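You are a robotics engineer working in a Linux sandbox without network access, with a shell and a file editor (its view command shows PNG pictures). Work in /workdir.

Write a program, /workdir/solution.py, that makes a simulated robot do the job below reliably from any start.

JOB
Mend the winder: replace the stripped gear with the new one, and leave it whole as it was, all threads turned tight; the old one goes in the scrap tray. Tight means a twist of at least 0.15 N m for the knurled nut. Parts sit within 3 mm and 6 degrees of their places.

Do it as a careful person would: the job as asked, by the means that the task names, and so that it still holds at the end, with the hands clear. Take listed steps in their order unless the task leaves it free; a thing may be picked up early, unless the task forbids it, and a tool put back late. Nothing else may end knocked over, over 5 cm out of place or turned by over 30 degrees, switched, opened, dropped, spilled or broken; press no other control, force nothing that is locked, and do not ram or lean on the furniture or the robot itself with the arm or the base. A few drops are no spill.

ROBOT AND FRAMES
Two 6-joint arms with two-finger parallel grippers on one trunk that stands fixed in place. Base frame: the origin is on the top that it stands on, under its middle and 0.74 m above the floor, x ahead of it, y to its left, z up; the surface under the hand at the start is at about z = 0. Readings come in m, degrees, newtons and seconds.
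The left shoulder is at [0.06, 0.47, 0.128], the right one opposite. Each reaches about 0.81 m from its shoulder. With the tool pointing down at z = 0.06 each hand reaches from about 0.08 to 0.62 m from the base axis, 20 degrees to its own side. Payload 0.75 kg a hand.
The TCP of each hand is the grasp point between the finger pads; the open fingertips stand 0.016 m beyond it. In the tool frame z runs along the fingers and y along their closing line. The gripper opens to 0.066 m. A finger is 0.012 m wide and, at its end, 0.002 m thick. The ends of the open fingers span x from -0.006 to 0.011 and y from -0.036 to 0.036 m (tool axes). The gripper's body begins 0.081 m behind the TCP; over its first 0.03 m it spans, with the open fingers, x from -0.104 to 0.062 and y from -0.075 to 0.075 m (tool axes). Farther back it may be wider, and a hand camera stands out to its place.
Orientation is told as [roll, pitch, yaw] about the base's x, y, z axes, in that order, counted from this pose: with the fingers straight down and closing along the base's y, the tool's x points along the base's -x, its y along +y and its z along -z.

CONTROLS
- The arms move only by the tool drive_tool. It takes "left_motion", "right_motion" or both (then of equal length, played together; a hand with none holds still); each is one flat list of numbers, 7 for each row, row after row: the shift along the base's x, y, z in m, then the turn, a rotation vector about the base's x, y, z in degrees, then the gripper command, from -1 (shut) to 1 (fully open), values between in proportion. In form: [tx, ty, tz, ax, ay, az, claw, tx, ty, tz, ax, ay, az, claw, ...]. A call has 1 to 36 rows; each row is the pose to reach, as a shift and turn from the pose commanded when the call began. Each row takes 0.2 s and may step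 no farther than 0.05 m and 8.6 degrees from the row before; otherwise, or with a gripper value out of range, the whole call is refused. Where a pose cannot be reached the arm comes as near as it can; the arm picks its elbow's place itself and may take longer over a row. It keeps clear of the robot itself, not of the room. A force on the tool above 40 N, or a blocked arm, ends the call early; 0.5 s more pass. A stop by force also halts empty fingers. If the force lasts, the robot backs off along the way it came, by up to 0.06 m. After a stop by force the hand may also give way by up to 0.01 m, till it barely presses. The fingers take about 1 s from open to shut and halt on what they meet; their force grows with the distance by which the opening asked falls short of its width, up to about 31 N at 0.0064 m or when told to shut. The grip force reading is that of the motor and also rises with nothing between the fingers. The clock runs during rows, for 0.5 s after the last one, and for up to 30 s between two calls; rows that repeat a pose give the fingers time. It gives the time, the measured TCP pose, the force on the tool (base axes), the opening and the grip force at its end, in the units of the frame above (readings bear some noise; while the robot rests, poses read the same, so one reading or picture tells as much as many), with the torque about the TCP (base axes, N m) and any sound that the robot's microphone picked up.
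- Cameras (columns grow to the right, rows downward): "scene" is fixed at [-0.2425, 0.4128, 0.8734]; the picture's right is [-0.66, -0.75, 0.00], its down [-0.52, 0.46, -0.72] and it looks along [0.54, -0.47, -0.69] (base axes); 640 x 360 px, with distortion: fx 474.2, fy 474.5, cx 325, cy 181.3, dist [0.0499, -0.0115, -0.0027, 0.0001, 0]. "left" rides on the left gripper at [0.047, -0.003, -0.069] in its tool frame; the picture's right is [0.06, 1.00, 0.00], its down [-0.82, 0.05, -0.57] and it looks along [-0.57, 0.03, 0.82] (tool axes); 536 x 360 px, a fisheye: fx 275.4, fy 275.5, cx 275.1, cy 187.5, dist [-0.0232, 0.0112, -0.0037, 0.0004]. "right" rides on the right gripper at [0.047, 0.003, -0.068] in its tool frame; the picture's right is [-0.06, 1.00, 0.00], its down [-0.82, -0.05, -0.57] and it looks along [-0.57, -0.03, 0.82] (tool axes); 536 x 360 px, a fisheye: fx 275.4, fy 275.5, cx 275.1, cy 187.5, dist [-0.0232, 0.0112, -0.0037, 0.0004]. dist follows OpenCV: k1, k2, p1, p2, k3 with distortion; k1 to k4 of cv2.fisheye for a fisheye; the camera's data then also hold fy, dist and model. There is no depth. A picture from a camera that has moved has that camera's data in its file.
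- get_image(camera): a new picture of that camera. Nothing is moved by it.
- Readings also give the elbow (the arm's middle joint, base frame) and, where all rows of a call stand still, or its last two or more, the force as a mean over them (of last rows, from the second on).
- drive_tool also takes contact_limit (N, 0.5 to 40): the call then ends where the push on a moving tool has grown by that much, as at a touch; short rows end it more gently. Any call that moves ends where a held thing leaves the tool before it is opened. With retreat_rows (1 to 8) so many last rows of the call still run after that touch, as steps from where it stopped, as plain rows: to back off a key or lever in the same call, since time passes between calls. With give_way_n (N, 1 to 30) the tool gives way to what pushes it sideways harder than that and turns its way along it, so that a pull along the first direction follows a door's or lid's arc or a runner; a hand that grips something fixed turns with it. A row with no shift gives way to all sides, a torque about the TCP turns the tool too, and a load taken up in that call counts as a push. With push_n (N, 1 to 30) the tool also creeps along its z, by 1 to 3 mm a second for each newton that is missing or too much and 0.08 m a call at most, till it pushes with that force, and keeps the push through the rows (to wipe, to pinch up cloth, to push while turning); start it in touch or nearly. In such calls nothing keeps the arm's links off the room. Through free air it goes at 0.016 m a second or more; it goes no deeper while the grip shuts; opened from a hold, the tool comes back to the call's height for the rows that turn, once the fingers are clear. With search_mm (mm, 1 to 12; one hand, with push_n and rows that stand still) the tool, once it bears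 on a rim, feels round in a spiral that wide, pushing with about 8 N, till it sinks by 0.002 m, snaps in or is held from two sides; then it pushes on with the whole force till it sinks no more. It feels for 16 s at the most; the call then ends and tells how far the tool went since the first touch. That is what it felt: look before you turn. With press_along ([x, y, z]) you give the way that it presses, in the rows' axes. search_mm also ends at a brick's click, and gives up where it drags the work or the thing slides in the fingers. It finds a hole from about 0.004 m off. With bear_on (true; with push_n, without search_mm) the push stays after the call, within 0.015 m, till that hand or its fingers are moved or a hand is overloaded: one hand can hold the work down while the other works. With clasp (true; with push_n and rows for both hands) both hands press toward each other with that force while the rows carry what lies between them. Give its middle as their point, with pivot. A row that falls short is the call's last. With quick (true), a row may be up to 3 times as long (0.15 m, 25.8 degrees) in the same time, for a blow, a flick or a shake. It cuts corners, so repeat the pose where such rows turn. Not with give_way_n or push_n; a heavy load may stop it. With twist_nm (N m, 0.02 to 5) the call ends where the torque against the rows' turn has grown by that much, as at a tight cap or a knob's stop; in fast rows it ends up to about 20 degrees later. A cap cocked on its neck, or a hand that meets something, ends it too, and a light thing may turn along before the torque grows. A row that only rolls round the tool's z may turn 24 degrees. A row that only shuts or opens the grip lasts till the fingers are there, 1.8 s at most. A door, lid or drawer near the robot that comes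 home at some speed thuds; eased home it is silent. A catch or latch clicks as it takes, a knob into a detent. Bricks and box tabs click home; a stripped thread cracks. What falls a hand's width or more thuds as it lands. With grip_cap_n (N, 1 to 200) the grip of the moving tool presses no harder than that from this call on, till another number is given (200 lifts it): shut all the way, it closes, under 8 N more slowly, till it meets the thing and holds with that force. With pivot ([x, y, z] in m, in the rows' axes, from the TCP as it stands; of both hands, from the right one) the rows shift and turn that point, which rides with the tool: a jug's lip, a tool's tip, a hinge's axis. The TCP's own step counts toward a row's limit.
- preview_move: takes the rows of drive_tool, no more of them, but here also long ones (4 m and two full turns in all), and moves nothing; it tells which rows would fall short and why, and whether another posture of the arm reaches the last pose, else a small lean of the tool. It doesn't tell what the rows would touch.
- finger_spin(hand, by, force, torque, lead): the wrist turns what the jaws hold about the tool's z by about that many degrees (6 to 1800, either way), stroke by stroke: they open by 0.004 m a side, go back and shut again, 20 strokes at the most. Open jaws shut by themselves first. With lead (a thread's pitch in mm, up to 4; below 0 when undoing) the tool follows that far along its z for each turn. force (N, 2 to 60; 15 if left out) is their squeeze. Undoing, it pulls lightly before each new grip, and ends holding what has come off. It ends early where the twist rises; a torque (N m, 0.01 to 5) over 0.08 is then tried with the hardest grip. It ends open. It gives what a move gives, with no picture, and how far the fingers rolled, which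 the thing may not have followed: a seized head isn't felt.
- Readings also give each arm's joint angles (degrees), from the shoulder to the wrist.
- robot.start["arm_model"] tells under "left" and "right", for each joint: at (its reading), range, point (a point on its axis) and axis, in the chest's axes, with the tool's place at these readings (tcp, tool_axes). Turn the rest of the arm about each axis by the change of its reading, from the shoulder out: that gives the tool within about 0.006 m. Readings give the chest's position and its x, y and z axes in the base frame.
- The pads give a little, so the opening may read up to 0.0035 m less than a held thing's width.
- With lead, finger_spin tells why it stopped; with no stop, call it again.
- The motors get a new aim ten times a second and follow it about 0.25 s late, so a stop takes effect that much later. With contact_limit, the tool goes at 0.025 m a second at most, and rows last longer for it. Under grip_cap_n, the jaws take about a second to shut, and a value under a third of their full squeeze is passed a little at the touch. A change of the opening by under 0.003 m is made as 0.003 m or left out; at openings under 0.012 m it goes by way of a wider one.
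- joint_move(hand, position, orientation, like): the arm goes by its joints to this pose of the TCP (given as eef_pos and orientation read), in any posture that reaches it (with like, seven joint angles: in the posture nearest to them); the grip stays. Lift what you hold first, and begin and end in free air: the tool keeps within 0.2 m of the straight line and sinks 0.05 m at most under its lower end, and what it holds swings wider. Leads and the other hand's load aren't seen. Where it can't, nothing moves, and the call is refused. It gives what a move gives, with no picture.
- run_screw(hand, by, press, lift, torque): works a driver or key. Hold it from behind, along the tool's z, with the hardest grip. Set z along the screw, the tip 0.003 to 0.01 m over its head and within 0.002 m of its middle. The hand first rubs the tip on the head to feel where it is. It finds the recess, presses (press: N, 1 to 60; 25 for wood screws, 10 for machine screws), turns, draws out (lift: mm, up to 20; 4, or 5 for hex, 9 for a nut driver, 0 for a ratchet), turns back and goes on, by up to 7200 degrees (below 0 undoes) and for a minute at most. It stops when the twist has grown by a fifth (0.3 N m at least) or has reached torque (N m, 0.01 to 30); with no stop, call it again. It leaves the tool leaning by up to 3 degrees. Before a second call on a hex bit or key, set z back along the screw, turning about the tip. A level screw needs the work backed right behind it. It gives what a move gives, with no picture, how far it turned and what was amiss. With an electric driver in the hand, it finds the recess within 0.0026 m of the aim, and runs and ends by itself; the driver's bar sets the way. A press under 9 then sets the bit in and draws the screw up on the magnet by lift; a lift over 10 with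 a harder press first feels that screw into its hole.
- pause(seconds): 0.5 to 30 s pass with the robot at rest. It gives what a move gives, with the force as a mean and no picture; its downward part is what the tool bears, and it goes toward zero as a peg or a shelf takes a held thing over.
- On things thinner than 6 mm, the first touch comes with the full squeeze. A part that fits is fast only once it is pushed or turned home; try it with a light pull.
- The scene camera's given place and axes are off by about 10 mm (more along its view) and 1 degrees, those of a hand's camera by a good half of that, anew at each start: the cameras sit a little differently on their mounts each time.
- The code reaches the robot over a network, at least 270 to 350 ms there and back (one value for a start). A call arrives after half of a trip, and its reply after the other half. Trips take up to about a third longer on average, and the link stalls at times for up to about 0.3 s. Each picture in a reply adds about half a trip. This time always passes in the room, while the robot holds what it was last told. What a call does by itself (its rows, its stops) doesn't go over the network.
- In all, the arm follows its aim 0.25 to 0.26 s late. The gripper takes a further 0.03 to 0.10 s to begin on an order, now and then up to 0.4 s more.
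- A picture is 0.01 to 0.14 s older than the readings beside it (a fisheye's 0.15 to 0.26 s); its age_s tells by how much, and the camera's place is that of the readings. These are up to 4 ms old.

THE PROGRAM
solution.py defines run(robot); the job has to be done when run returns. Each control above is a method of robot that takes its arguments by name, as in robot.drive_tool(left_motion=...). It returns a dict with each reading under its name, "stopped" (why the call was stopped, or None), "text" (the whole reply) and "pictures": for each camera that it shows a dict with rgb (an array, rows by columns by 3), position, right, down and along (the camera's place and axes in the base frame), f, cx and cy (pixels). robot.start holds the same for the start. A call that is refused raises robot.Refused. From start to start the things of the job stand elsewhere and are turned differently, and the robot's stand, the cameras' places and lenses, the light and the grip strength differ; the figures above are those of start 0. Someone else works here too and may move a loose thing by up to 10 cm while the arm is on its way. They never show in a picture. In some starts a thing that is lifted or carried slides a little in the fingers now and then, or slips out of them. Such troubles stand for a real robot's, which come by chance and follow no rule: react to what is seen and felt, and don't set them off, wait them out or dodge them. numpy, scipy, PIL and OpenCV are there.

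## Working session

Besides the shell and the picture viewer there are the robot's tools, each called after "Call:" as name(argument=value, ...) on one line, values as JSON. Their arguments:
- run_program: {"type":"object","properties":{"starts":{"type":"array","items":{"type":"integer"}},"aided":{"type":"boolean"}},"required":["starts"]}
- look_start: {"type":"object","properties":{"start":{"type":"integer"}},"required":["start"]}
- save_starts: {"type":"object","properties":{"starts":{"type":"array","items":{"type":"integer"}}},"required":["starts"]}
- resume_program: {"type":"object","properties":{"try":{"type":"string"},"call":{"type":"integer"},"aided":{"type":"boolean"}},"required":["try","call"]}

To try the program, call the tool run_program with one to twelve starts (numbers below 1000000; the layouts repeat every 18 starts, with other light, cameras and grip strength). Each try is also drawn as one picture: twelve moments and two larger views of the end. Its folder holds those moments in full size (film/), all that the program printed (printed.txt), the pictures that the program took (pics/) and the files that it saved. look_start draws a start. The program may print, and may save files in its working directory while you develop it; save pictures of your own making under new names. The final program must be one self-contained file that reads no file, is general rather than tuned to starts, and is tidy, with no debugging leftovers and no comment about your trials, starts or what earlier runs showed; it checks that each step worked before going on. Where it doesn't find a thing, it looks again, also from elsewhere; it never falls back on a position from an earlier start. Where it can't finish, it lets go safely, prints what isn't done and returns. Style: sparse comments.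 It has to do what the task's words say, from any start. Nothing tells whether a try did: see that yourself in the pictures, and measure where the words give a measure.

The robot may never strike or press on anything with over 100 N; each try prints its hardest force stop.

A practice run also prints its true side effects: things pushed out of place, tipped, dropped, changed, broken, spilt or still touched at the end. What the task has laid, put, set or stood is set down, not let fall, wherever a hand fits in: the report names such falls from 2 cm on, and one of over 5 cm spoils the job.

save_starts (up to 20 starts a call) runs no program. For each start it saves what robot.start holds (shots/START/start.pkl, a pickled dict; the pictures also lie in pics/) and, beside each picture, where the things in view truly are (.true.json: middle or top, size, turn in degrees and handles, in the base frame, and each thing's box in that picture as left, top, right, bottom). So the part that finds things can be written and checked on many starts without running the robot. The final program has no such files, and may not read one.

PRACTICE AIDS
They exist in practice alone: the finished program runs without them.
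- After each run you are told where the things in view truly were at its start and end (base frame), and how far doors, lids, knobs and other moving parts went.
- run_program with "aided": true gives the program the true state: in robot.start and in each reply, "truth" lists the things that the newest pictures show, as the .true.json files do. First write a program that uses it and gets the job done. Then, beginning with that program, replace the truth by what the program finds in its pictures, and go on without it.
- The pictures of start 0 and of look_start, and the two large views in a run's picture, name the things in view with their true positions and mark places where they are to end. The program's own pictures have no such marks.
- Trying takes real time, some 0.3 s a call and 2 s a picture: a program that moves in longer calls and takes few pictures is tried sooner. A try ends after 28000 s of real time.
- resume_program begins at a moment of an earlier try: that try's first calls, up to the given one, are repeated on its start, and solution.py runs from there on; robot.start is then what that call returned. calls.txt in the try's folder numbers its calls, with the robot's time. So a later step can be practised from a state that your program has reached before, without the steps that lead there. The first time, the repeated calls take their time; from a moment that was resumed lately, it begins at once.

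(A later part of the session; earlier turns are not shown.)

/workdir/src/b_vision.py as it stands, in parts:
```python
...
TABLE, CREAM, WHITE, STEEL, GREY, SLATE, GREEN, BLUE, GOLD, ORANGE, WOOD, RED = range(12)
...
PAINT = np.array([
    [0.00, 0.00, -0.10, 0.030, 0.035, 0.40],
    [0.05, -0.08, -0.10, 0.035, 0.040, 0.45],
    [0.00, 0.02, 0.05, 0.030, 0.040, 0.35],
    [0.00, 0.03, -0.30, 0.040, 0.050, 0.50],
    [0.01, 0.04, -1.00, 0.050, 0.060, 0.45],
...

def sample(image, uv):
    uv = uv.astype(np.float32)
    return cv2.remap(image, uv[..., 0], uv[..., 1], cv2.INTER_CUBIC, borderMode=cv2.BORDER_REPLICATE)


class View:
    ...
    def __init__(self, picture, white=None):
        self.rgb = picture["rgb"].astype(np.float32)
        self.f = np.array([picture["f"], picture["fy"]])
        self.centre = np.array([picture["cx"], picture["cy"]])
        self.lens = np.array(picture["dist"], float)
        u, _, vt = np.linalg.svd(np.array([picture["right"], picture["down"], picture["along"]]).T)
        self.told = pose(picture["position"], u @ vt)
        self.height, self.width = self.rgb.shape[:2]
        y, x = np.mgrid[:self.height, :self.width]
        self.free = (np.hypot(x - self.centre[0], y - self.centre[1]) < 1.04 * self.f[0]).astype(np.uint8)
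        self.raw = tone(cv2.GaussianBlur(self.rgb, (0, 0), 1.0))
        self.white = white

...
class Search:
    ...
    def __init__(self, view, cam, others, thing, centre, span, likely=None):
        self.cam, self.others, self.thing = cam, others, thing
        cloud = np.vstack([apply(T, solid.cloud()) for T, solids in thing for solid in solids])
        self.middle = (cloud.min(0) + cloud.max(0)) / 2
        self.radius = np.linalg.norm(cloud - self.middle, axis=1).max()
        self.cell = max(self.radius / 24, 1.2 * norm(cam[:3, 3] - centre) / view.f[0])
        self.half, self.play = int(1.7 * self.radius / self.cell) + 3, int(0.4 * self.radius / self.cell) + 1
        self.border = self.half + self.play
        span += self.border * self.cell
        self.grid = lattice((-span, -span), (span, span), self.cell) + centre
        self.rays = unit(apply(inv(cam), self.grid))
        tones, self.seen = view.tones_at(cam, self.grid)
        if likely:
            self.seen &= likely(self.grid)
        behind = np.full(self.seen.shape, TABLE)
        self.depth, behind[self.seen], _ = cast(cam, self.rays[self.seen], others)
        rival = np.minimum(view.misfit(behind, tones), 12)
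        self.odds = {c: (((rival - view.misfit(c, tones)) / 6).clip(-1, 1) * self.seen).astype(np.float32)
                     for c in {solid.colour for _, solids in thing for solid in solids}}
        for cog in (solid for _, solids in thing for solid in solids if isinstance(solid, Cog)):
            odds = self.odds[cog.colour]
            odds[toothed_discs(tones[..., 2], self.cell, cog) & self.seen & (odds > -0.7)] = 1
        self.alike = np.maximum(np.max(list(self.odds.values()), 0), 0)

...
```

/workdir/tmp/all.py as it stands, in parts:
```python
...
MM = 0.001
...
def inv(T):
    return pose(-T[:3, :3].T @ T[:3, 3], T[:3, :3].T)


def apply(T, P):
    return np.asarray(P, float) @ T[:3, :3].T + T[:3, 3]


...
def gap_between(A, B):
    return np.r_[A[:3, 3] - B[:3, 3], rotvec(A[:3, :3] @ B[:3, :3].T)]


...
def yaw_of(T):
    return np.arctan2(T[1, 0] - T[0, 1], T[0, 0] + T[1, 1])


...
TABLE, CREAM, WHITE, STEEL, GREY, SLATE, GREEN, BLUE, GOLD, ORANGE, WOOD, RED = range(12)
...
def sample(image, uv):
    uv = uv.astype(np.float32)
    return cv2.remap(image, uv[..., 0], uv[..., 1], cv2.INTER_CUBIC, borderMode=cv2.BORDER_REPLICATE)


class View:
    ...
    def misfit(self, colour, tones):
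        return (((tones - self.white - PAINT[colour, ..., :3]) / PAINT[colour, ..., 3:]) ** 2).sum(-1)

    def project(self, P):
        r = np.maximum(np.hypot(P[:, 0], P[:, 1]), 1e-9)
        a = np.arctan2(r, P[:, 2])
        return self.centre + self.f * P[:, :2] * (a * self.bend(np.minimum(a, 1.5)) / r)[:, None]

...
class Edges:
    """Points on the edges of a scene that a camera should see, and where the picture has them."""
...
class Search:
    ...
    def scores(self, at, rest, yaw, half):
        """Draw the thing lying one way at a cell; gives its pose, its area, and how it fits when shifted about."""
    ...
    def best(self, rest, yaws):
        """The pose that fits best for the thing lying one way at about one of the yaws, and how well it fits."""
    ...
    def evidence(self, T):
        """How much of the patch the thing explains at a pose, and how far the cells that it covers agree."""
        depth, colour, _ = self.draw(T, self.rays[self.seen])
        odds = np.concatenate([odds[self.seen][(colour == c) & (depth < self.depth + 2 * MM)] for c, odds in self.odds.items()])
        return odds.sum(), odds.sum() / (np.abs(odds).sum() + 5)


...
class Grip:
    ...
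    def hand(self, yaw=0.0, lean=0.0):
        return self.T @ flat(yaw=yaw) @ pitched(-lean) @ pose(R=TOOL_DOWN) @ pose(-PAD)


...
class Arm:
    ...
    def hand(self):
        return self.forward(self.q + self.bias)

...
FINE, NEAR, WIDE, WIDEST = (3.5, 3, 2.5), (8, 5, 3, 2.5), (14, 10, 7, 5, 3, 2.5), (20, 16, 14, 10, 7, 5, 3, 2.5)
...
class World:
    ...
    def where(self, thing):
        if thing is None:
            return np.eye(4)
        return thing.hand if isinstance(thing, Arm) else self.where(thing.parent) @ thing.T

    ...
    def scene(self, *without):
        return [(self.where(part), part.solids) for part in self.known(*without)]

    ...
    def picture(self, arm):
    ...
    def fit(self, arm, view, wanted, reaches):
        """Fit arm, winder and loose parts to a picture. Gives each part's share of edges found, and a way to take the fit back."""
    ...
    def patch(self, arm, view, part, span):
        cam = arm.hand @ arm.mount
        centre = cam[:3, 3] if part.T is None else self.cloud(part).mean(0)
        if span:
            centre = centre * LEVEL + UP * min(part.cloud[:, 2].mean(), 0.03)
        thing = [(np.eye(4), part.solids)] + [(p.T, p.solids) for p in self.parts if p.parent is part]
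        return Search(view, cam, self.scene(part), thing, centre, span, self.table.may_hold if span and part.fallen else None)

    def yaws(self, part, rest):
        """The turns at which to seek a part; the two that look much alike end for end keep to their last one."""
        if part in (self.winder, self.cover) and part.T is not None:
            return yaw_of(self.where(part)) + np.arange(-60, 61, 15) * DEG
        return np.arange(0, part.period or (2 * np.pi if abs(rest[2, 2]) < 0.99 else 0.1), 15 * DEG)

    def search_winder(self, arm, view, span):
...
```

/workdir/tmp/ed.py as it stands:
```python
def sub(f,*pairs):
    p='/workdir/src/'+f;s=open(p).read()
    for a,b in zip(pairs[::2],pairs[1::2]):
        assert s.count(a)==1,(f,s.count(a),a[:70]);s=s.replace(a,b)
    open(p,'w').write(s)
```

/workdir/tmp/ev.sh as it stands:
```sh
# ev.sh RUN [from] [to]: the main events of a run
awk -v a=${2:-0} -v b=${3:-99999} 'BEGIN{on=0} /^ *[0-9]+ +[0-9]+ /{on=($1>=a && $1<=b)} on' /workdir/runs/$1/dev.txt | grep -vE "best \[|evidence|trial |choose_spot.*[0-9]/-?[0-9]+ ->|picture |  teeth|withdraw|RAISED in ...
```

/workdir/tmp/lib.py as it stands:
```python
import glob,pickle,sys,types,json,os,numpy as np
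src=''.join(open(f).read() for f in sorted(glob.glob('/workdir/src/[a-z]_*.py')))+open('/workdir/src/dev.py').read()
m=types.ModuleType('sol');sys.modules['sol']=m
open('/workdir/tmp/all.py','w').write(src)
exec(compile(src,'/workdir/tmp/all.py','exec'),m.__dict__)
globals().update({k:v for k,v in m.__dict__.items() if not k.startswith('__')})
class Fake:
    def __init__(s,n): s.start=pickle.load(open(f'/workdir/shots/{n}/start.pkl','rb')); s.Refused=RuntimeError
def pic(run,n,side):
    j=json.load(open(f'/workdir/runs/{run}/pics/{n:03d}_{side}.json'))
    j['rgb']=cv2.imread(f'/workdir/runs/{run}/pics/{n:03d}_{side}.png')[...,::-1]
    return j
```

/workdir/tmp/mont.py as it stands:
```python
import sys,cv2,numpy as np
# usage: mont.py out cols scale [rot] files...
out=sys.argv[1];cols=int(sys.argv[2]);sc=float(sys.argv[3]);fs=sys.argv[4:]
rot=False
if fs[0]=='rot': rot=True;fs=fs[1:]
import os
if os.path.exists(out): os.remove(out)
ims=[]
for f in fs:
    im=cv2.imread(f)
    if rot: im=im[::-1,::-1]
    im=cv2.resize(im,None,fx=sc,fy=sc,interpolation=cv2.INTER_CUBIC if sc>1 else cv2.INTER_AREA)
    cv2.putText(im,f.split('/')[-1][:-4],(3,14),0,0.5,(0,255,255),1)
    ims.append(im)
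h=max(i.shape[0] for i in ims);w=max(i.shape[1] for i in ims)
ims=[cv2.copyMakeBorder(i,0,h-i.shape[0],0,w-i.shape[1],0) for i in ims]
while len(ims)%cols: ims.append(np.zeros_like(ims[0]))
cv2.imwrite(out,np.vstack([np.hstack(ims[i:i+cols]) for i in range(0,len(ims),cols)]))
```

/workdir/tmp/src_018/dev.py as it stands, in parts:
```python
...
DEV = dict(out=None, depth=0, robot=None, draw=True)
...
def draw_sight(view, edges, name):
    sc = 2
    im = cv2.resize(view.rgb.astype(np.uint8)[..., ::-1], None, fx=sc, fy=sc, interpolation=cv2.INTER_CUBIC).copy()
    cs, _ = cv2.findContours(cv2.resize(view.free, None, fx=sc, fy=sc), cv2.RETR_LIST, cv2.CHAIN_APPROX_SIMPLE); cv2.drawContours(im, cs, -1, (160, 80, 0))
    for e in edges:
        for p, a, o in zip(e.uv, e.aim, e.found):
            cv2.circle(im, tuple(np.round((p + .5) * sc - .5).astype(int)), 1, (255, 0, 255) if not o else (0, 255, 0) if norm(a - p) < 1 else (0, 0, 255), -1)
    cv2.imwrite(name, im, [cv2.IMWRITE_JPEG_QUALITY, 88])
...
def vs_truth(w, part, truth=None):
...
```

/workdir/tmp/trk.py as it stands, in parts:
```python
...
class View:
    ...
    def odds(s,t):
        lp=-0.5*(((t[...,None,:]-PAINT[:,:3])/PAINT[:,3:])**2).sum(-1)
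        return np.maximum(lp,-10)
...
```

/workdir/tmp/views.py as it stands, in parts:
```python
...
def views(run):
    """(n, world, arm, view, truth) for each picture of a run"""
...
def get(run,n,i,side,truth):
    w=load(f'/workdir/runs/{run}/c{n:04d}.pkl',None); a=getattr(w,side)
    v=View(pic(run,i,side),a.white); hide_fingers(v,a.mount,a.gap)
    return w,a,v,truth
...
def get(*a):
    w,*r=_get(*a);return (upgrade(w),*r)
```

```bash
cd /workdir && grep -n "=====\|RAISED" runs/018_start55/dev.txt | tail -8; sh tmp/ev.sh 018_start55 $(grep "===== 11" runs/018_start55/dev.txt | awk '{print $1}') 999 170 | head -50
```

```text
466: 217   448  ===== 9 fit the crank nut
541: 262   583  ===== 10 fit the cone nut
616: 304   712  ===== 11 fit the crank
643: 317   735    RAISED in put_on the winder is not where it should be
700: 339   792      RAISED in find the winder is nowhere to be seen
701: 339   792    RAISED in free_hands the winder is nowhere to be seen
759: 361   848        RAISED in find the winder is nowhere to be seen
760: 361   848      RAISED in free_hands the winder is nowhere to be seen
 304 712 look cone nut winder 0.80 cone nut 0.88
 cone nut: true [76.9 -32.4 56. ] yaw -23 tilt 0 | err [-0. -0.3 -0.1] yaw 23.0 tilt 0.0
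 304 712 ===== 11 fit the crank
 304 712 take crank [237.8 40.7 64. ]/-86
 304 712 choose_grip crank [237.8 40.7 64. ]/-86 -> [left,,[0. 0. 19.]/180,True] lean 0
 306 718 travel right [300. -446.6 280. ]/0 0.066 hand [299.9 -445.3 279.5]/0 lean 0.3 j7 7 Fz -1.6 gap 65.9
 307 722 travel left [367. 52.3 74.5]/75 0.0407 hand [368.5 56.2 72. ]/76 lean 18.8 j7 -114 Fz -0.4 gap 41.1
 308 722 look crank winder 0.83 crank 0.84
 crank: true [-83.7 136.2 21. ] yaw -18 tilt 19 | err [-0.2 -0.3 0.4] yaw 0.2 tilt 18.7
 310 726 look crank winder 0.71 crank 0.79
 crank: true [-83.7 136.2 21. ] yaw -18 tilt 19 | err [-0.5 -0.8 0.2] yaw 0.1 tilt 18.8
 311 728 align [367. 54.1 22.4]/75 -> 0.002123 miss [-1.3 -0.1 -0.3]
 312 729 jaws 0 hand [368.3 54.2 22.9]/76 lean 18.8 j7 -112 Fz -0.1 gap 22.9
 313 729 look crank winder 0.75 crank 0.81
 crank: true [-83.7 136.2 21. ] yaw -16 tilt 19 | err [-1.1 -1. -0.9] yaw -0.6 tilt 18.8
 315 731 look crank winder 0.75 crank 0.81
 crank: true [-83.7 136.2 36. ] yaw -16 tilt 19 | err [0.6 -0.3 1.1] yaw -0.6 tilt 18.8
 315 731 put_on left crank
 316 735 travel left [239.8 41. 111.8]/92 hand [240.5 39.7 113.1]/92 lean 0.7 j7 -158 Fz -0.5 gap 22.9
 317 735 look crank winder 0.28 crank 0.83 cover 0.25 / winder 0.24 crank 0.83 cover 0.22 / crank 0.84
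 crank: true [-79.1 1.5 118. ] yaw 0 tilt 1 | err [2.4 -0.9 1.5] yaw 0.2 tilt 0.6
 317 735 -> False abs err [3.9 1. ] yaw -0.8 true [239. -15.] -86
 317 735 free_hands 
 319 739 find winder
 320 745 travel left [239.4 0.3 220. ]/-69 0.066 hand [241.6 0.8 219. ]/-69 lean 0.2 j7 1 Fz -0.1 gap 22.9
 321 745 look winder 0.85 crank 0.73
 winder: abs err [1.7 2.1] yaw -0.9 true [239. -15.] -86
 321 745 -> False abs err [1.7 2.1] yaw -0.9 true [239. -15.] -86
 322 751 travel left [228.4 -9.4 220. ]/41 0.066 hand [230.3 -10.5 217.5]/41 lean 0.2 j7 -111 Fz 0.5 gap 22.9
 323 751 look winder 0.84 crank 0.80
 winder: abs err [1.6 1.7] yaw -0.9 true [239. -15.] -86
 323 751 -> False abs err [1.6 1.7] yaw -0.9 true [239. -15.] -86
 325 760 travel left [254. 0.4 220. ]/-179 0.066 hand [252.9 1.7 221.4]/-179 lean 0.3 j7 112 Fz -1.8 gap 22.9
 326 760 look winder 0.93 crank 0.65
 winder: abs err [1.3 1.6] yaw -0.7 true [239. -15.] -86
 326 760 -> False abs err [1.3 1.6] yaw -0.7 true [239. -15.] -86
 328 769 travel left [180. 120. 300.]/0 0.066 hand [181.6 121.1 300.5]/0 lean 0.1 j7 -70 Fz -0.3 gap 22.9
 329 769 look winder 0.93 crank 0.71
 winder: abs err [0.9 1.7] yaw -0.3 true [239. -15.] -86
 329 769 -> False abs err [0.9 1.7] yaw -0.3 true [239. -15.] -86
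 330 773 travel left [360. 280. 300.]/0 0.066 hand [360.9 278. 300.3]/-0 lean 0.3 j7 -31 Fz 0.8 gap 22.9
 331 773 look winder 1.00 crank 0.79
 winder: abs err [0.9 1.7] yaw -0.3 true [239. -15.] -86
 331 773 -> False abs err [0.9 1.7] yaw -0.3 true [239. -15.] -86
 332 777 travel left [200. 360. 300.]/0 0.066 hand [199.8 361.5 303. ]/0 lean 0.3 j7 -37 Fz 0.6 gap 22.9
 333 777 look winder 0.94 crank 0.84
 winder: abs err [0.8 1.1] yaw 0.2 true [239. -15.] -86
 333 777 -> False abs err [0.8 1.1] yaw 0.2 true [239. -15.] -86
 334 781 travel left [300. 120. 300.]/-60 0.066 hand [299.2 122.2 297.4]/-60 lean 0.4 j7 6 Fz -2.5 gap 22.9
 335 781 look winder 0.87 crank 0.65
```

```bash
cd /workdir && export PYTHONPATH=$PYTHONPATH:tmp && python tmp/mont.py tmp/a.png 2 0.7 runs/018_start55/s0315.jpg runs/018_start55/s0317.jpg runs/018_start55/s0321.jpg runs/018_start55/s0329.jpg; sed -n 636,655p runs/018_start55/dev.txt | cut -c1-200
```

```text
 315   731  put_on left crank
 316   735    travel left [239.8  41.  111.8]/92 -> None hand [240.5  39.7 113.1]/92 lean 0.7 j7 -158 Fz -0.5 gap 22.9
 317   735    picture left ->  hand [240.5  39.7 113.1]/92 lean 0.7 j7 -158 Fz -0.5 gap 22.9
 317   735    look left crank -> [crank] winder 0.28 crank 0.83 cover 0.25 / winder 0.24 crank 0.83 cover 0.22 / crank 0.84
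                      crank: true [-79.1   1.5 118. ] yaw 0 tilt 1 | err [ 2.4 -0.9  1.5] yaw 0.2 tilt 0.6
 317   735    search left winder 0.12
 317   735     -> False abs err [3.9 1. ] yaw -0.8 true [239. -15.] -86
 317   735    RAISED in put_on the winder is not where it should be
 317   735  free_hands 
 319   739    find winder
 320   745      travel left [239.4   0.3 220. ]/-69 0.066 -> None hand [241.6   0.8 219. ]/-69 lean 0.2 j7 1 Fz -0.1 gap 22.9
 321   745      picture left ->  hand [241.6   0.8 219. ]/-69 lean 0.2 j7 1 Fz -0.1 gap 22.9
 321   745      look left -> [cover,winder,crank nut,crank,cone nut] winder 0.85 crank 0.73
                      winder: abs err [1.7 2.1] yaw -0.9 true [239. -15.] -86
 321   745      search left winder 0.2
 321   745       -> False abs err [1.7 2.1] yaw -0.9 true [239. -15.] -86
 322   751      travel left [228.4  -9.4 220. ]/41 0.066 -> None hand [230.3 -10.5 217.5]/41 lean 0.2 j7 -111 Fz 0.5 gap 22.9
 323   751      picture left ->  hand [230.3 -10.5 217.5]/41 lean 0.2 j7 -111 Fz 0.5 gap 22.9
 323   751      look left -> [winder,crank,cone nut,cover] winder 0.84 crank 0.80
                      winder: abs err [1.6 1.7] yaw -0.9 true [239. -15.] -86
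```

View /workdir/tmp/a.png

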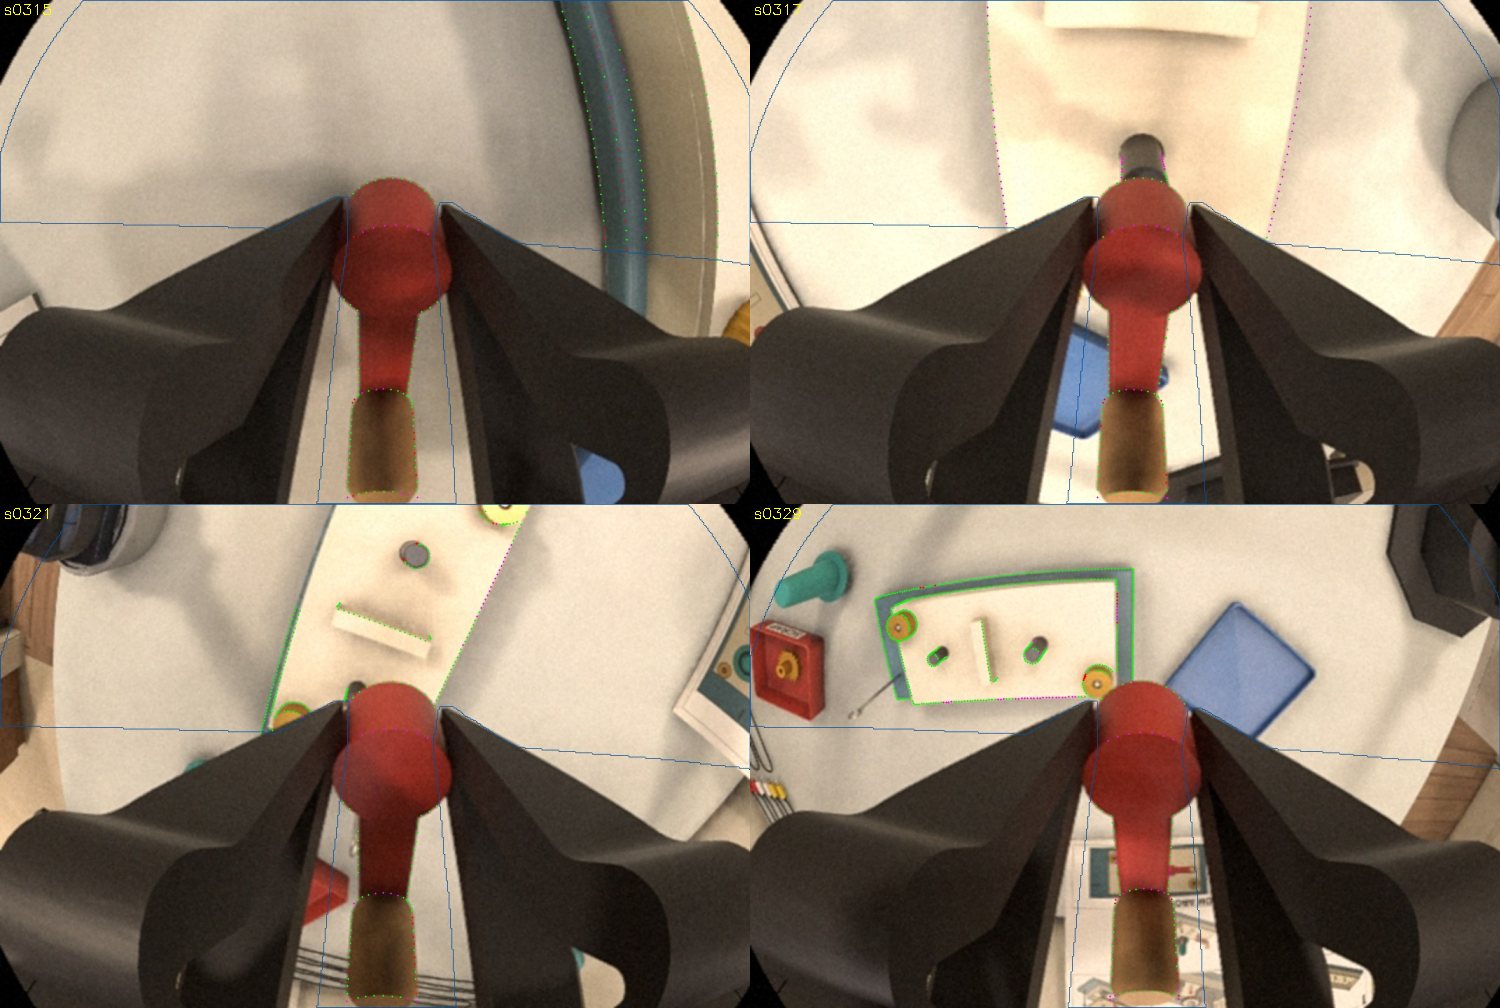

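```bash
cd /workdir && export PYTHONPATH=$PYTHONPATH:tmp && cat > tmp/t.py <<'EOF'
from views import *
np.set_printoptions(precision=2)
V=views('018_start55')
w,a,v,truth=get(*V[317]);print('white',a.white)
for y in (30,90,130):
    for x0 in (168,392 if y<100 else 378): print(y,x0,[tuple(int(c) for c in v.rgb[y,x]) for x in range(x0-8,x0+14,3)])
known=w.known();e=Edges(v,a.hand@a.mount,w.scene(),[known.index(p) for p in known if p is w.winder or p.parent is w.winder],8)
print(len(e.uv),e.found.mean())
cv2.imwrite('/workdir/tmp/a.png',cv2.resize(v.rgb[:170,130:430,::-1].astype(np.uint8),None,fx=4,fy=4,interpolation=cv2.INTER_CUBIC))
for n in (321,329):
    w,a,v,truth=get(*V[n]);cam=a.hand@a.mount
    for nm,P in (('cover',(-30,20,49)),('table',(0,120,0)),('table',(0,-120,0))):
        uv=v.project(apply(inv(cam)@w.winder.T,np.array([P])*MM));t=sample(v.raw,uv[None])[0,0];print(n,nm,sample(v.rgb,uv[None])[0,0],t-v.white,v.misfit(TABLE,t),v.misfit(CREAM,t))
    p=w.patch(a,v,w.winder,.2);print(p.best(w.winder.rests[0],w.yaws(w.winder,w.winder.rests[0]))[1],p.evidence(w.winder.T))
EOF
python tmp/t.py
```

```text
white [ 0.08 -0.12  5.38]
30 168 [(204, 190, 169), (204, 186, 165), (194, 180, 158), (198, 180, 154), (255, 230, 190), (255, 235, 196), (254, 231, 189), (255, 238, 195)]
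30 392 [(255, 247, 202), (255, 250, 207), (255, 249, 206), (255, 250, 207), (217, 197, 171), (222, 204, 180), (222, 201, 176), (223, 202, 177)]
90 168 [(209, 190, 170), (207, 192, 168), (206, 189, 165), (199, 182, 161), (204, 186, 164), (255, 233, 200), (255, 242, 200), (255, 241, 199)]
90 392 [(255, 240, 204), (221, 203, 180), (224, 206, 178), (220, 201, 175), (229, 209, 181), (231, 210, 185), (231, 211, 184), (238, 214, 188)]
130 168 [(235, 213, 190), (221, 201, 178), (210, 192, 167), (212, 194, 172), (201, 185, 161), (200, 182, 160), (218, 198, 171), (255, 254, 218)]
130 378 [(255, 238, 193), (255, 240, 195), (241, 219, 186), (229, 209, 181), (227, 207, 179), (232, 212, 182), (242, 222, 191), (244, 223, 189)]
80 0.3375
321 cover [247.12 217.77 178.29] [ 0.04 -0.07  0.02] 6.2492085 0.16231507
321 table [240.42 222.61 198.89] [-0.    0.01  0.05] 0.34804386 8.19567
321 table [225.41 206.15 178.27] [ 0.01 -0.01 -0.03] 0.29136637 4.088539
-0.15624128688465466 (np.float32(72.4082), np.float32(0.24964918))
329 cover [245.97 218.49 181.15] [ 0.03 -0.06  0.03] 3.6343205 0.79055077
329 table [94.68 85.75 72.95] [ 0.02 -0.02 -0.74] 3.2471793 5.2862287
329 table [222.88 204.42 177.84] [ 0.01 -0.01 -0.03] 0.20947972 4.392835
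0 (np.float32(63.97293), np.float32(0.12852937))
```

View /workdir/tmp/a.png

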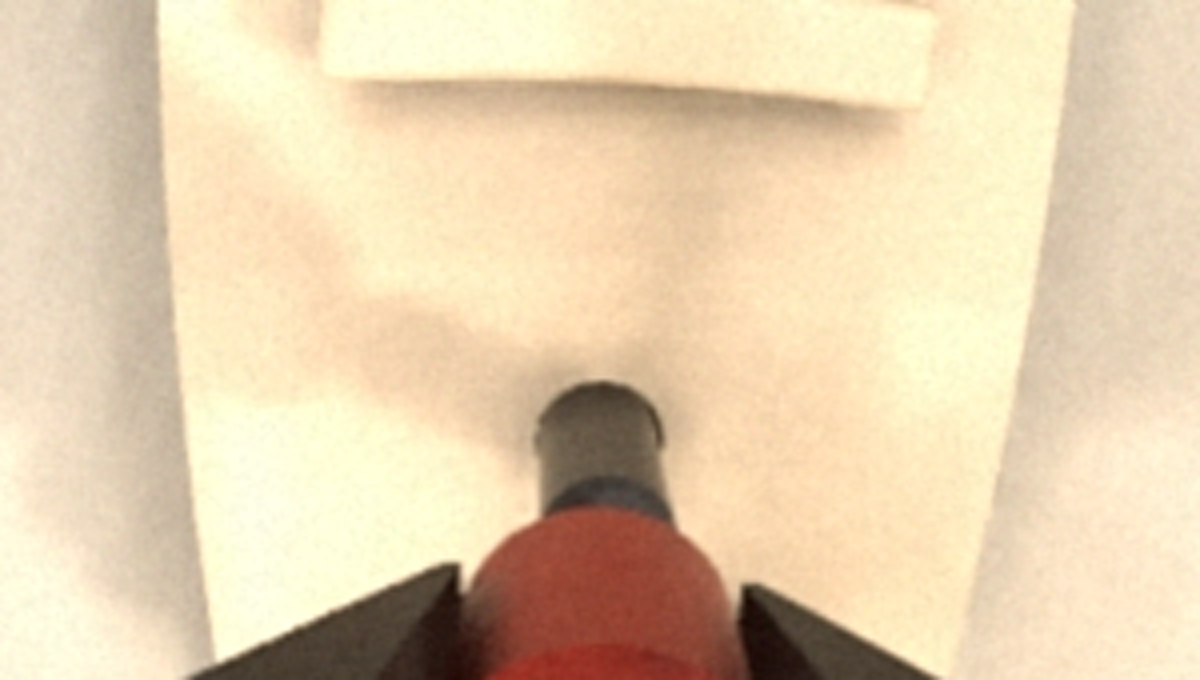

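```bash
cd /workdir && export PYTHONPATH=$PYTHONPATH:tmp && python - <<'EOF'
from ed import sub
sub('b_vision.py',
'''def sample(image, uv):''','''def unclipped(rgb, white):
    """Burnt-out channels, guessed from the others as for a pale and slightly warm surface."""
    tint = np.exp(np.insert(white[:2] + PAINT[CREAM, :2] / 2, 1, 0))
    return np.where(rgb > 251, np.maximum(rgb, (rgb / tint).max(-1, keepdims=True) * tint), rgb)


def sample(image, uv):''',
'''        self.rgb = picture["rgb"].astype(np.float32)
''','''        self.rgb = (picture["rgb"] if white is None else unclipped(picture["rgb"], white)).astype(np.float32)
''')
EOF
sed -i 's/view.rgb.astype(np.uint8)/view.rgb.clip(0, 255).astype(np.uint8)/' src/dev.py
cat > tmp/t.py <<'EOF'
from views import *
np.set_printoptions(precision=2)
class R0: n=0;clock=0;truth=None;winder=None
DEV['robot']=R0
V=views('018_start55')
w,a,v,truth=get(*V[317]);R0.truth=truth
print(w.fit(a,v,[w.winder,w.crank,w.cover],WIDE)[0].values(),vs_truth(w,w.crank,truth))
for n in (321,323,326,329,331,333):
    w,a,v,truth=get(*V[n]);cam=a.hand@a.mount
    p=w.patch(a,v,w.winder,.2);print(n,(pic(*V[n][::2][:2],'left')['rgb']>251).mean((0,1)),p.best(w.winder.rests[0],w.yaws(w.winder,w.winder.rests[0]))[1],p.evidence(w.winder.T))
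    if n==329: cv2.imwrite('/workdir/tmp/a.png',np.hstack([cv2.resize(((o+1)*127).astype(np.uint8),None,fx=3,fy=3,interpolation=0) for c,o in p.odds.items() if c in(CREAM,SLATE)]))
EOF
python tmp/t.py
```

```text
dict_values([np.float64(0.7906976744186046), np.float64(0.8404255319148937), np.float64(1.0)]) true [-79.09   1.52 118.  ] yaw 0 tilt 1 | err [0.45 0.1  0.57] yaw 0.5 tilt 1.3
321 [0.06 0.   0.  ] -0.1562413013342655 (np.float32(168.08894), np.float32(0.72671086))
323 [0.07 0.   0.  ] -0.2051227517323951 (np.float32(224.4531), np.float32(0.741842))
326 [0.02 0.   0.  ] -0.23324822185853097 (np.float32(395.96613), np.float32(0.7568692))
329 [0.04 0.   0.  ] 0 (np.float32(219.78), np.float32(0.6194381))
331 [0.19 0.02 0.  ] 0 (np.float32(24.950089), np.float32(0.29175243))
333 [0.01 0.   0.  ] 0 (np.float32(113.135994), np.float32(0.29338902))
```

```bash
cd /workdir && export PYTHONPATH=$PYTHONPATH:tmp && cat > tmp/t.py <<'EOF'
from views import *
np.set_printoptions(precision=2)
V=views('018_start55')
w,a,v,truth=get(*V[326]);cam=a.hand@a.mount
p=w.patch(a,v,w.winder,.2)
print([(q.name,q.T[:3,3]) for q in w.parts if q.parent is w.winder],p.radius,p.cell,p.half,p.seen.shape,list(p.odds))
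mid=np.array(p.seen.shape)//2
T,inside,sc=p.scores(mid,w.winder.rests[0],yaw_of(w.winder.T),0);print(T[:3,3],w.winder.T[:3,3],sc.max(),inside.sum())
ims=[((o+1)*127) for c,o in p.odds.items() if c in(CREAM,SLATE,WHITE,STEEL)]+[p.alike*255,np.pad(inside*255,(len(p.seen)-len(inside))//2)]
ims=[cv2.resize(i.astype(np.uint8),(480,480),interpolation=0) for i in ims]
cv2.imwrite('/workdir/tmp/a.png',np.vstack([np.hstack(ims[:3]),np.hstack(ims[3:])]))
EOF
python tmp/t.py
```

```text
[('cone nut', array([ 0.08, -0.03,  0.05])), ('crank nut', array([-0.11,  0.03,  0.05])), ('cover', array([-0.01,  0.  ,  0.04])), ('new gear', array([0.  , 0.  , 0.02]))] 0.15759467789237047 0.006566444912182103 43 (168, 168) [1, 2, 3, 4, 5, 8]
[ 0.25 -0.01 -0.  ] [ 0.24 -0.01  0.  ] 173.36435 748
```

View /workdir/tmp/a.png

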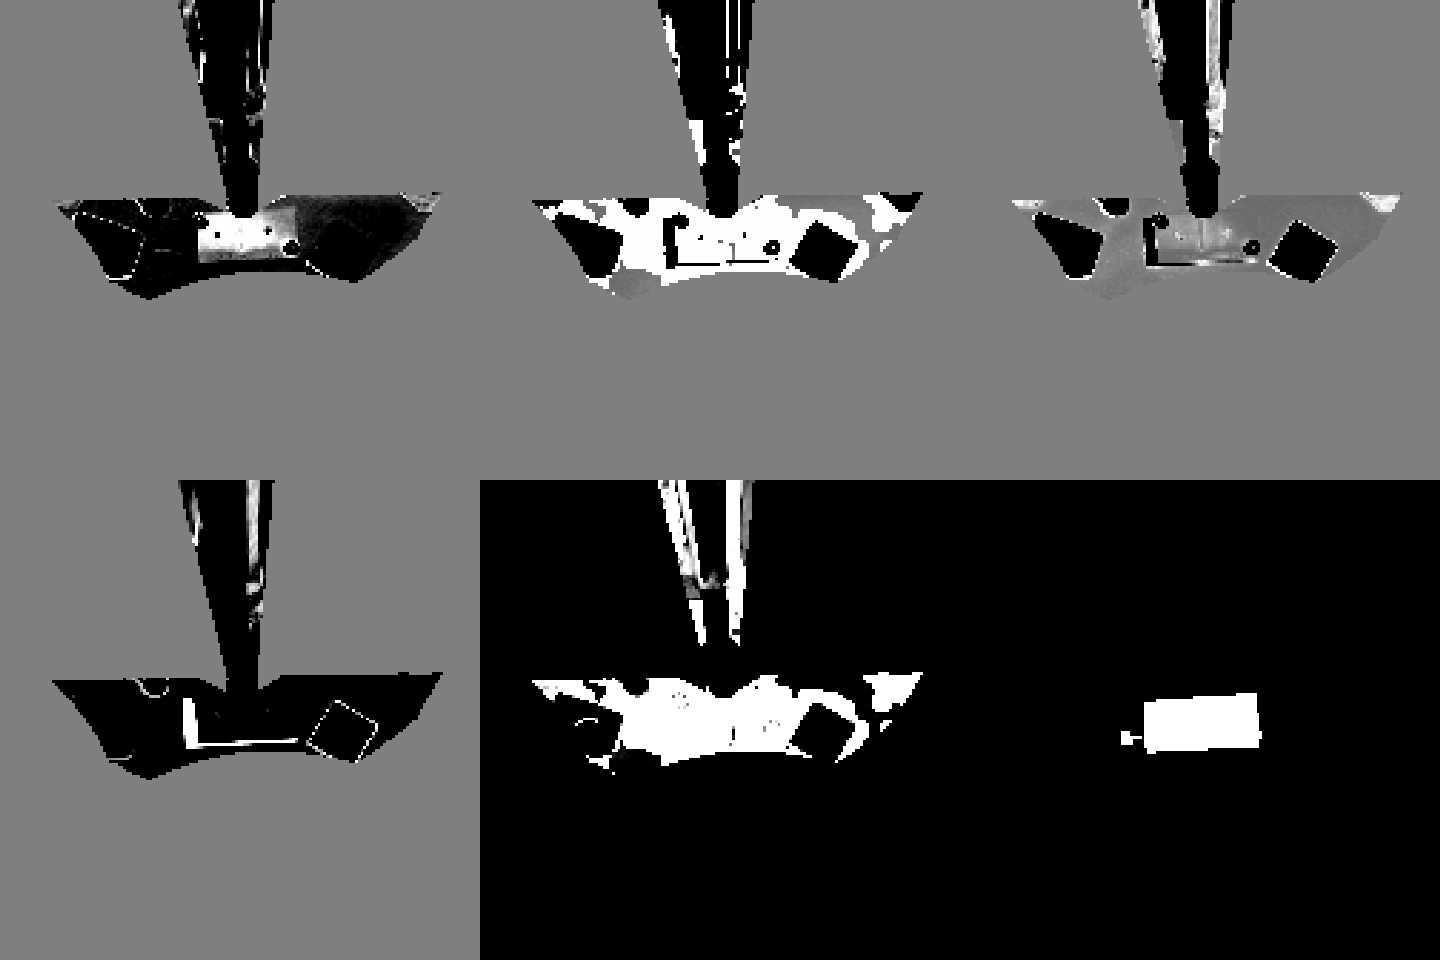

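```bash
cd /workdir && export PYTHONPATH=$PYTHONPATH:tmp && python - <<'EOF'
from ed import sub
sub('b_vision.py','for cog in (solid for _, solids in thing for solid in solids if isinstance(solid, Cog)):','for cog in (solid for solid in thing[0][1] if isinstance(solid, Cog)):')
EOF
cat > tmp/t.py <<'EOF'
from views import *
np.set_printoptions(precision=2)
V=views('018_start55')
for n in (317,321,323,326,329,331,333):
    w,a,v,truth=get(*V[n]);T0=w.winder.T
    p=w.patch(a,v,w.winder,.2);T,f=p.best(w.winder.rests[0],w.yaws(w.winder,w.winder.rests[0]));print(n,f,T is not None and gap_between(T,T0)/U,w.search_winder(a,v,.2))
EOF
python tmp/t.py;  grep -n "=====\|RAISED" runs/018_start61/dev.txt | cut -c1-120 | head -40
```

```text
317 0.19322699225813564 [ 11.73 -39.07  -0.     0.     0.     7.5 ] False
321 0.09632564105575891 [ 1.73 -6.05 -0.    0.    0.    0.  ] False
323 0.2590052490234375 [-1.16  4.69  0.    0.    0.    0.  ] True
326 0.4258973695858037 [ 1.16  0.28 -0.    0.    0.   -0.  ] True
329 0.26235069529869254 [-0.03 -0.97  0.    0.    0.    0.  ] True
331 0.037018701072783815 [  0.59 -20.37   0.     0.     0.     0.  ] False
333 0.2445549997342687 [  1.93 -12.16   0.     0.     0.     0.  ] True
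1:   0     0  ===== 0 look over the table
52:  10    19  ===== 1 take off the cone
86:  27    52  ===== 2 take off the crank
118:  47    85  ===== 3 take off the cone nut
189:  83   185  ===== 4 take off the crank nut
270: 132   313  ===== 5 take off the cover
302: 149   346  ===== 6 lay the old gear in the scrap tray
344: 168   379  ===== 7 fit the new gear
433: 208   443  ===== 8 fit the cover
447: 215   459    RAISED in take the fingers missed the cover
461: 225   474    RAISED in take the fingers missed the cover
475: 234   487    RAISED in take the fingers missed the cover
544: 275   545  ===== 9 fit the crank nut
625: 333   697  ===== 10 fit the cone nut
701: 375   823  ===== 11 fit the crank
721: 385   843      RAISED in travel stopped in row 13 (right hand): the held thing left the tool; the commanded pose is
722: 385   843    RAISED in put_on stopped in row 13 (right hand): the held thing left the tool; the commanded pose is n
912: 415   929      RAISED in travel the right hand was held up on its way
913: 415   929    RAISED in take the right hand was held up on its way
917: 419   937      RAISED in travel the right hand was held up on its way
918: 419   937    RAISED in find the right hand was held up on its way
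922: 423   944      RAISED in travel the right hand was held up on its way
923: 423   944    RAISED in find the right hand was held up on its way
927: 427   950      RAISED in travel the right hand was held up on its way
928: 427   950    RAISED in find the right hand was held up on its way
932: 431   957      RAISED in travel the right hand was held up on its way
933: 431   957    RAISED in find the right hand was held up on its way
937: 435   963      RAISED in travel the right hand was held up on its way
938: 435   963    RAISED in find the right hand was held up on its way
942: 439   970      RAISED in travel the right hand was held up on its way
943: 439   970    RAISED in find the right hand was held up on its way
947: 443   976      RAISED in travel the right hand was held up on its way
948: 443   976    RAISED in find the right hand was held up on its way
952: 447   983      RAISED in travel the right hand was held up on its way
953: 447   983    RAISED in find the right hand was held up on its way
957: 451   990      RAISED in travel the right hand was held up on its way
958: 451   990    RAISED in find the right hand was held up on its way
963: 455   998        RAISED in travel the right hand was held up on its way
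964: 455   998      RAISED in withdraw the right hand was held up on its way
```

```bash
cd /workdir && sh tmp/ev.sh 018_start61 208 216 170; echo ...; sh tmp/ev.sh 018_start61 232 246 170; echo ...;  sh tmp/ev.sh 018_start61 375 424 170
```

```text
 208 443 look new gear winder 0.90 / new gear 0.87
 new gear: true [3.2 0.1 31. ] yaw -17 tilt 0 | err [0.5 0.7 -2.1] yaw 0.2 tilt 0.5
 208 443 ===== 8 fit the cover
 208 443 take cover [354.9 -73.1 44. ]/-109
 208 443 choose_grip cover [354.9 -73.1 44. ]/-109 -> [right,,[9.9 0. 24. ]/90,True] lean 0
 210 451 travel left [300. 446.6 280. ]/0 0.066 hand [298.5 445.1 281.2]/-0 lean 0.2 j7 -7 Fz -1.4 gap 65.6
 211 454 travel right [455.3 -424.5 55.1]/0 0.0292 hand [456.9 -425.9 55.8]/-0 lean 0.2 j7 7 Fz -0.1 gap 29.6
 212 454 look cover cover 0.54
 cover: true [240.5 204.6 11. ] yaw 21 tilt 0 | err [31.8 6.2 -0.5] yaw -0.8 tilt 0.3
 214 457 look cover cover 0.59
 cover: true [240.5 204.6 11. ] yaw 21 tilt 0 | err [31.6 6.5 -0.5] yaw -0.8 tilt 0.3
 214 457 align [458.2 -424.3 24. ]/1 -> 0.00115 miss [1. 0.6 0. ]
 215 459 jaws 0 hand [457.3 -425. 24.2]/1 lean 0.4 j7 6 Fz -0.4 gap 0.0
 215 459 free_hands 
...
 233 485 look cover cover 0.59
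 cover: true [239.6 204.3 11. ] yaw 21 tilt 0 | err [32.7 6.5 -0.5] yaw -0.9 tilt 0.3
 233 485 align [458. -424.3 24. ]/1 -> 0.00123 miss [1. 0.2 1.5]
 234 487 jaws 0 hand [458.1 -424. 22.8]/1 lean 0.4 j7 6 Fz -0.5 gap 0.0
 234 487 free_hands 
 236 489 jaws 0.018 hand [458.9 -424.3 22.8]/1 lean 0.3 j7 6 Fz 0.1 gap 18.0
 237 491 take cover [354.5 -73.4 44. ]/-109
 237 491 choose_grip cover [354.5 -73.4 44. ]/-109 -> [right,,[9.9 0. 24. ]/90,True] lean 0
 239 495 travel right [458. -424.3 55.2]/1 0.0292 hand [459.6 -424.1 55.9]/1 lean 0.3 j7 6 Fz 0.4 gap 29.1
 240 495 look cover cover 0.46 / cover 0.46 / 
 cover: true [239.6 204.3 11. ] yaw 21 tilt 0 | err [32.7 6.5 -0.5] yaw -0.9 tilt 0.3
 240 495 look cover cover 0.99
 cover: true [239.6 204.3 11. ] yaw 21 tilt 0 | err [4.9 -4. -0.4] yaw -0.9 tilt 1.0
 240 495 -> True true [239.6 204.3 11. ] yaw 21 tilt 0 | err [4.9 -4. -0.4] yaw -0.9 tilt 1.0
 240 495 choose_grip cover [354.5 -73.4 44. ]/-109 -> [right,,[9.9 0. 24. ]/90,True] lean 0
 241 498 travel right [457.6 -394.6 55.7]/1 0.0292 hand [459.1 -394.6 56.9]/0 lean 1.0 j7 10 Fz -0.9 gap 29.1
 242 498 look cover cover 0.94
 cover: true [239.6 204.3 11. ] yaw 21 tilt 0 | err [5.3 -3.8 -0.4] yaw -0.9 tilt 1.0
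 244 501 look cover cover 0.93
 cover: true [239.6 204.3 11. ] yaw 21 tilt 0 | err [6.2 -3.4 -0.4] yaw -0.8 tilt 1.1
 244 501 align [457.6 -396.1 24. ]/1 -> 0.0008928 miss [-0.8 -0.3 0.4]
 245 503 jaws 0 hand [458.2 -396. 23.6]/1 lean 1.0 j7 10 Fz -0.4 gap 11.2
 246 503 look cover cover 0.92
 cover: true [241.5 204.9 11. ] yaw 21 tilt 0 | err [4.8 -4.1 -0.4] yaw -0.7 tilt 1.0
...
 375 823 look cone nut winder 0.81 cone nut 0.95
 cone nut: true [77.9 -32.5 56. ] yaw -168 tilt 0 | err [-0.9 -0.3 -0.8] yaw 168.0 tilt 0.0
 375 823 ===== 11 fit the crank
 375 823 take crank [362.6 -33.7 64. ]/-108
 375 823 choose_grip crank [362.6 -33.7 64. ]/-108 -> [right,,[0. 0. 19.]/180,True] lean 0
 376 829 travel right [447.9 -223.4 73.5]/-45 0.0407 hand [446.3 -224.1 74.4]/-45 lean 19.2 j7 65 Fz 0.5 gap 41.1
 377 829 look crank winder 0.90 crank 0.77
 crank: true [114.4 162.3 21. ] yaw -118 tilt 19 | err [1.1 -0.3 -1.4] yaw 0.0 tilt 19.8
 379 832 look crank winder 0.88 crank 0.81
 crank: true [114.4 162.3 21. ] yaw -118 tilt 19 | err [1.8 -1.2 -0.9] yaw 0.1 tilt 19.1
 380 835 align [448.8 -226.6 21.5]/-45 -> 0.001601 miss [1.3 -1. -0.6]
 381 836 jaws 0 hand [447.5 -225.6 22.3]/-45 lean 19.1 j7 62 Fz -0.5 gap 23.0
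 382 836 look crank winder 0.80 crank 0.68
 crank: true [114.4 162.3 21. ] yaw -118 tilt 19 | err [2. -1.7 -1.2] yaw 0.4 tilt 18.9
 384 838 look crank winder 0.74 crank 0.66
 crank: true [115.7 161.7 37. ] yaw -118 tilt 19 | err [1.3 -2.3 -1.9] yaw 0.2 tilt 18.7
 384 838 put_on right crank
 385 843 !! drive_tool {} ['stopped in row 13 (right hand): the held thing left the tool; the commanded pose is now the measured one'] stopped in row 13 (right hand): the
 385 843 RAISED in travel stopped in row 13 (right hand): the held thing left the tool; the commanded pose is now the measured one
 385 843 free_hands 
 387 846 jaws 0.018 hand [386.1 -90.5 98.4]/38 lean 5.6 j7 8 Fz -0.1 gap 18.0
 388 848 find crank
 389 850 travel right [395. -88. 220.]/49 0.066 hand [394.9 -89.2 215.7]/49 lean 0.4 j7 1 Fz -0.4 gap 66.0
 390 850 look winder 0.93
 winder: abs err [3. 4.] yaw 1.1 true [342. -90.] -108
 390 850 look crank winder 0.93 crank 0.88
 crank: true [63.6 134.2 11. ] yaw -15 tilt 90 | err [0.5 1.6 -6.9] yaw 6.1 tilt 89.3
 390 850 -> True true [63.6 134.2 11. ] yaw -15 tilt 90 | err [0.5 1.6 -6.9] yaw 6.1 tilt 89.3
 391 861 travel right [458.9 -199.9 96. ]/85 0.066 hand [459.9 -199.7 98.4]/85 lean 0.1 j7 -51 Fz 0.3 gap 66.0
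 392 861 look winder 0.87
 winder: abs err [3.1 3.8] yaw 1.5 true [342. -90.] -108
 392 861 look crank winder 0.86 crank 0.80
 crank: true [63.6 134.2 11. ] yaw -15 tilt 90 | err [-0. -0.5 -1.2] yaw 5.3 tilt 89.3
 392 861 -> True true [63.6 134.2 11. ] yaw -15 tilt 90 | err [-0. -0.5 -1.2] yaw 5.3 tilt 89.3
 392 861 take crank [360.7 -33.5 64. ]/-106
 392 861 choose_spot right crank [-48.5 7.8 39.4]/-95 -> [0.6139,[167.8 -69.3 7.8]/-111] tilt 41
 392 861 choose_grip crank [360.7 -33.5 64. ]/-106 -> [right,,[-48.5 7.8 39.4]/-95,False] lean 80
 393 873 travel right [457. -155.8 58.4]/149 0.0344 hand [455.6 -155. 58.2]/149 lean 9.0 j7 -103 Fz -0.5 gap 34.0
 394 873 look crank winder 0.63 crank 0.60
 crank: true [63.6 134.2 11. ] yaw -15 tilt 90 | err [1.3 0.8 -0.7] yaw 6.8 tilt 91.4
 396 878 look crank winder 0.51 crank 0.59
 crank: true [63.6 134.2 11. ] yaw -15 tilt 90 | err [1.8 -1.3 -2.6] yaw 6.4 tilt 94.5
 397 880 align [454.6 -156.8 13.2]/151 -> 0.003049 miss [-2.6 -1.6 -3.6]
 398 882 jaws 0 hand [456.8 -155.8 16.9]/150 lean 14.7 j7 -98 Fz 0.2 gap 16.5
 399 882 look crank winder 0.72 crank 0.66
 crank: true [62.4 134.9 11. ] yaw -13 tilt 90 | err [0.8 -0.8 -2.5] yaw 8.1 tilt 93.3
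 401 884 look crank winder 0.85 crank 0.66
 crank: true [60.2 135.2 26. ] yaw -13 tilt 90 | err [1.4 -2.2 -3.8] yaw 9.6 tilt 91.8
 401 884 park right crank
 401 884 choose_spot right crank [-47.9 12.2 37.5]/-101 [] -> [0.5853,[167.9 -99.9 8. ]/-96] tilt 39
 402 890 travel right [168. -41.5 44.1]/155 hand [167.2 -39.4 44.5]/155 lean 41.9 j7 -106 Fz 0.2 gap 16.7
 403 890 look crank crank 0.71
 crank: true [36.6 -180.5 39. ] yaw 3 tilt 36 | err [-2.2 -3.5 -2.7] yaw 8.4 tilt 37.9
 407 897 lower right [167.2 -41.4 28.1]/154 0.01414 7 7 -> False hand [167. -40.5 26.8]/154 lean 41.0 j7 -107 Fz 10.4 gap 16.7
 409 900 jaws 0.0347 hand [166.9 -40.1 27.3]/154 lean 41.2 j7 -108 Fz -0.1 gap 34.7
 410 902 find crank
 411 906 travel right [156.6 -79.6 220. ]/76 0.066 hand [157.4 -80.1 223.2]/76 lean 0.4 j7 1 Fz -1.3 gap 65.6
 412 906 look winder 0.82
 winder: abs err [3.1 3.5] yaw 1.5 true [342. -90.] -108
 412 906 look crank winder 0.82 crank 0.89
 crank: true [40. -194.2 11. ] yaw -11 tilt 90 | err [-3. -1.3 -1.4] yaw 4.8 tilt 89.9
 412 906 -> True true [40. -194.2 11. ] yaw -11 tilt 90 | err [-3. -1.3 -1.4] yaw 4.8 tilt 89.9
 413 918 travel right [159.9 -76.6 101.3]/127 0.066 hand [159.1 -76.9 99.2]/128 lean 0.2 j7 -51 Fz -0.5 gap 65.6
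 414 918 look winder 0.62
 winder: abs err [3.1 3.3] yaw 1.5 true [342. -90.] -108
 414 918 look crank winder 0.61 crank 0.85
 crank: true [40. -194.2 11. ] yaw -11 tilt 90 | err [-3.9 -2.2 -1.2] yaw 4.0 tilt 90.5
 414 918 -> True true [40. -194.2 11. ] yaw -11 tilt 90 | err [-3.9 -2.2 -1.2] yaw 4.0 tilt 90.5
 414 918 take crank [360.7 -33.9 64. ]/-106
 414 918 choose_spot left crank [-48.6 7.9 37.3]/86 -> [0.6981,[244. -42.8 10.8]/-24] tilt 56
 414 918 choose_spot right crank [-48.8 6.1 43.1]/-94 -> [0.2596,[260. 5. 3.8]/75] tilt 19
 414 918 choose_grip crank [360.7 -33.9 64. ]/-106 -> [right,,[-48.8 6.1 43.1]/-94,False] lean 50
 415 929 !! drive_tool {} ["right hand out of reach, approached as far as the arm can: row 7 (row 7: the arm would meet the robot's body; short by 0.018 m and 9.0 degrees
 415 929 RAISED in travel the right hand was held up on its way
 415 929 free_hands 
 417 932 jaws 0.0347 hand [150.6 -44.8 86.6]/144 lean 25.8 j7 -49 Fz -0.6 gap 34.7
 418 933 find crank
 419 937 RAISED in travel the right hand was held up on its way
 419 937 free_hands 
 421 940 jaws 0.0656 hand [147.6 -87.7 246.2]/70 lean 14.5 j7 8 Fz 0.9 gap 65.6
 422 942 find crank
 423 944 RAISED in travel the right hand was held up on its way
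 423 944 free_hands 
```

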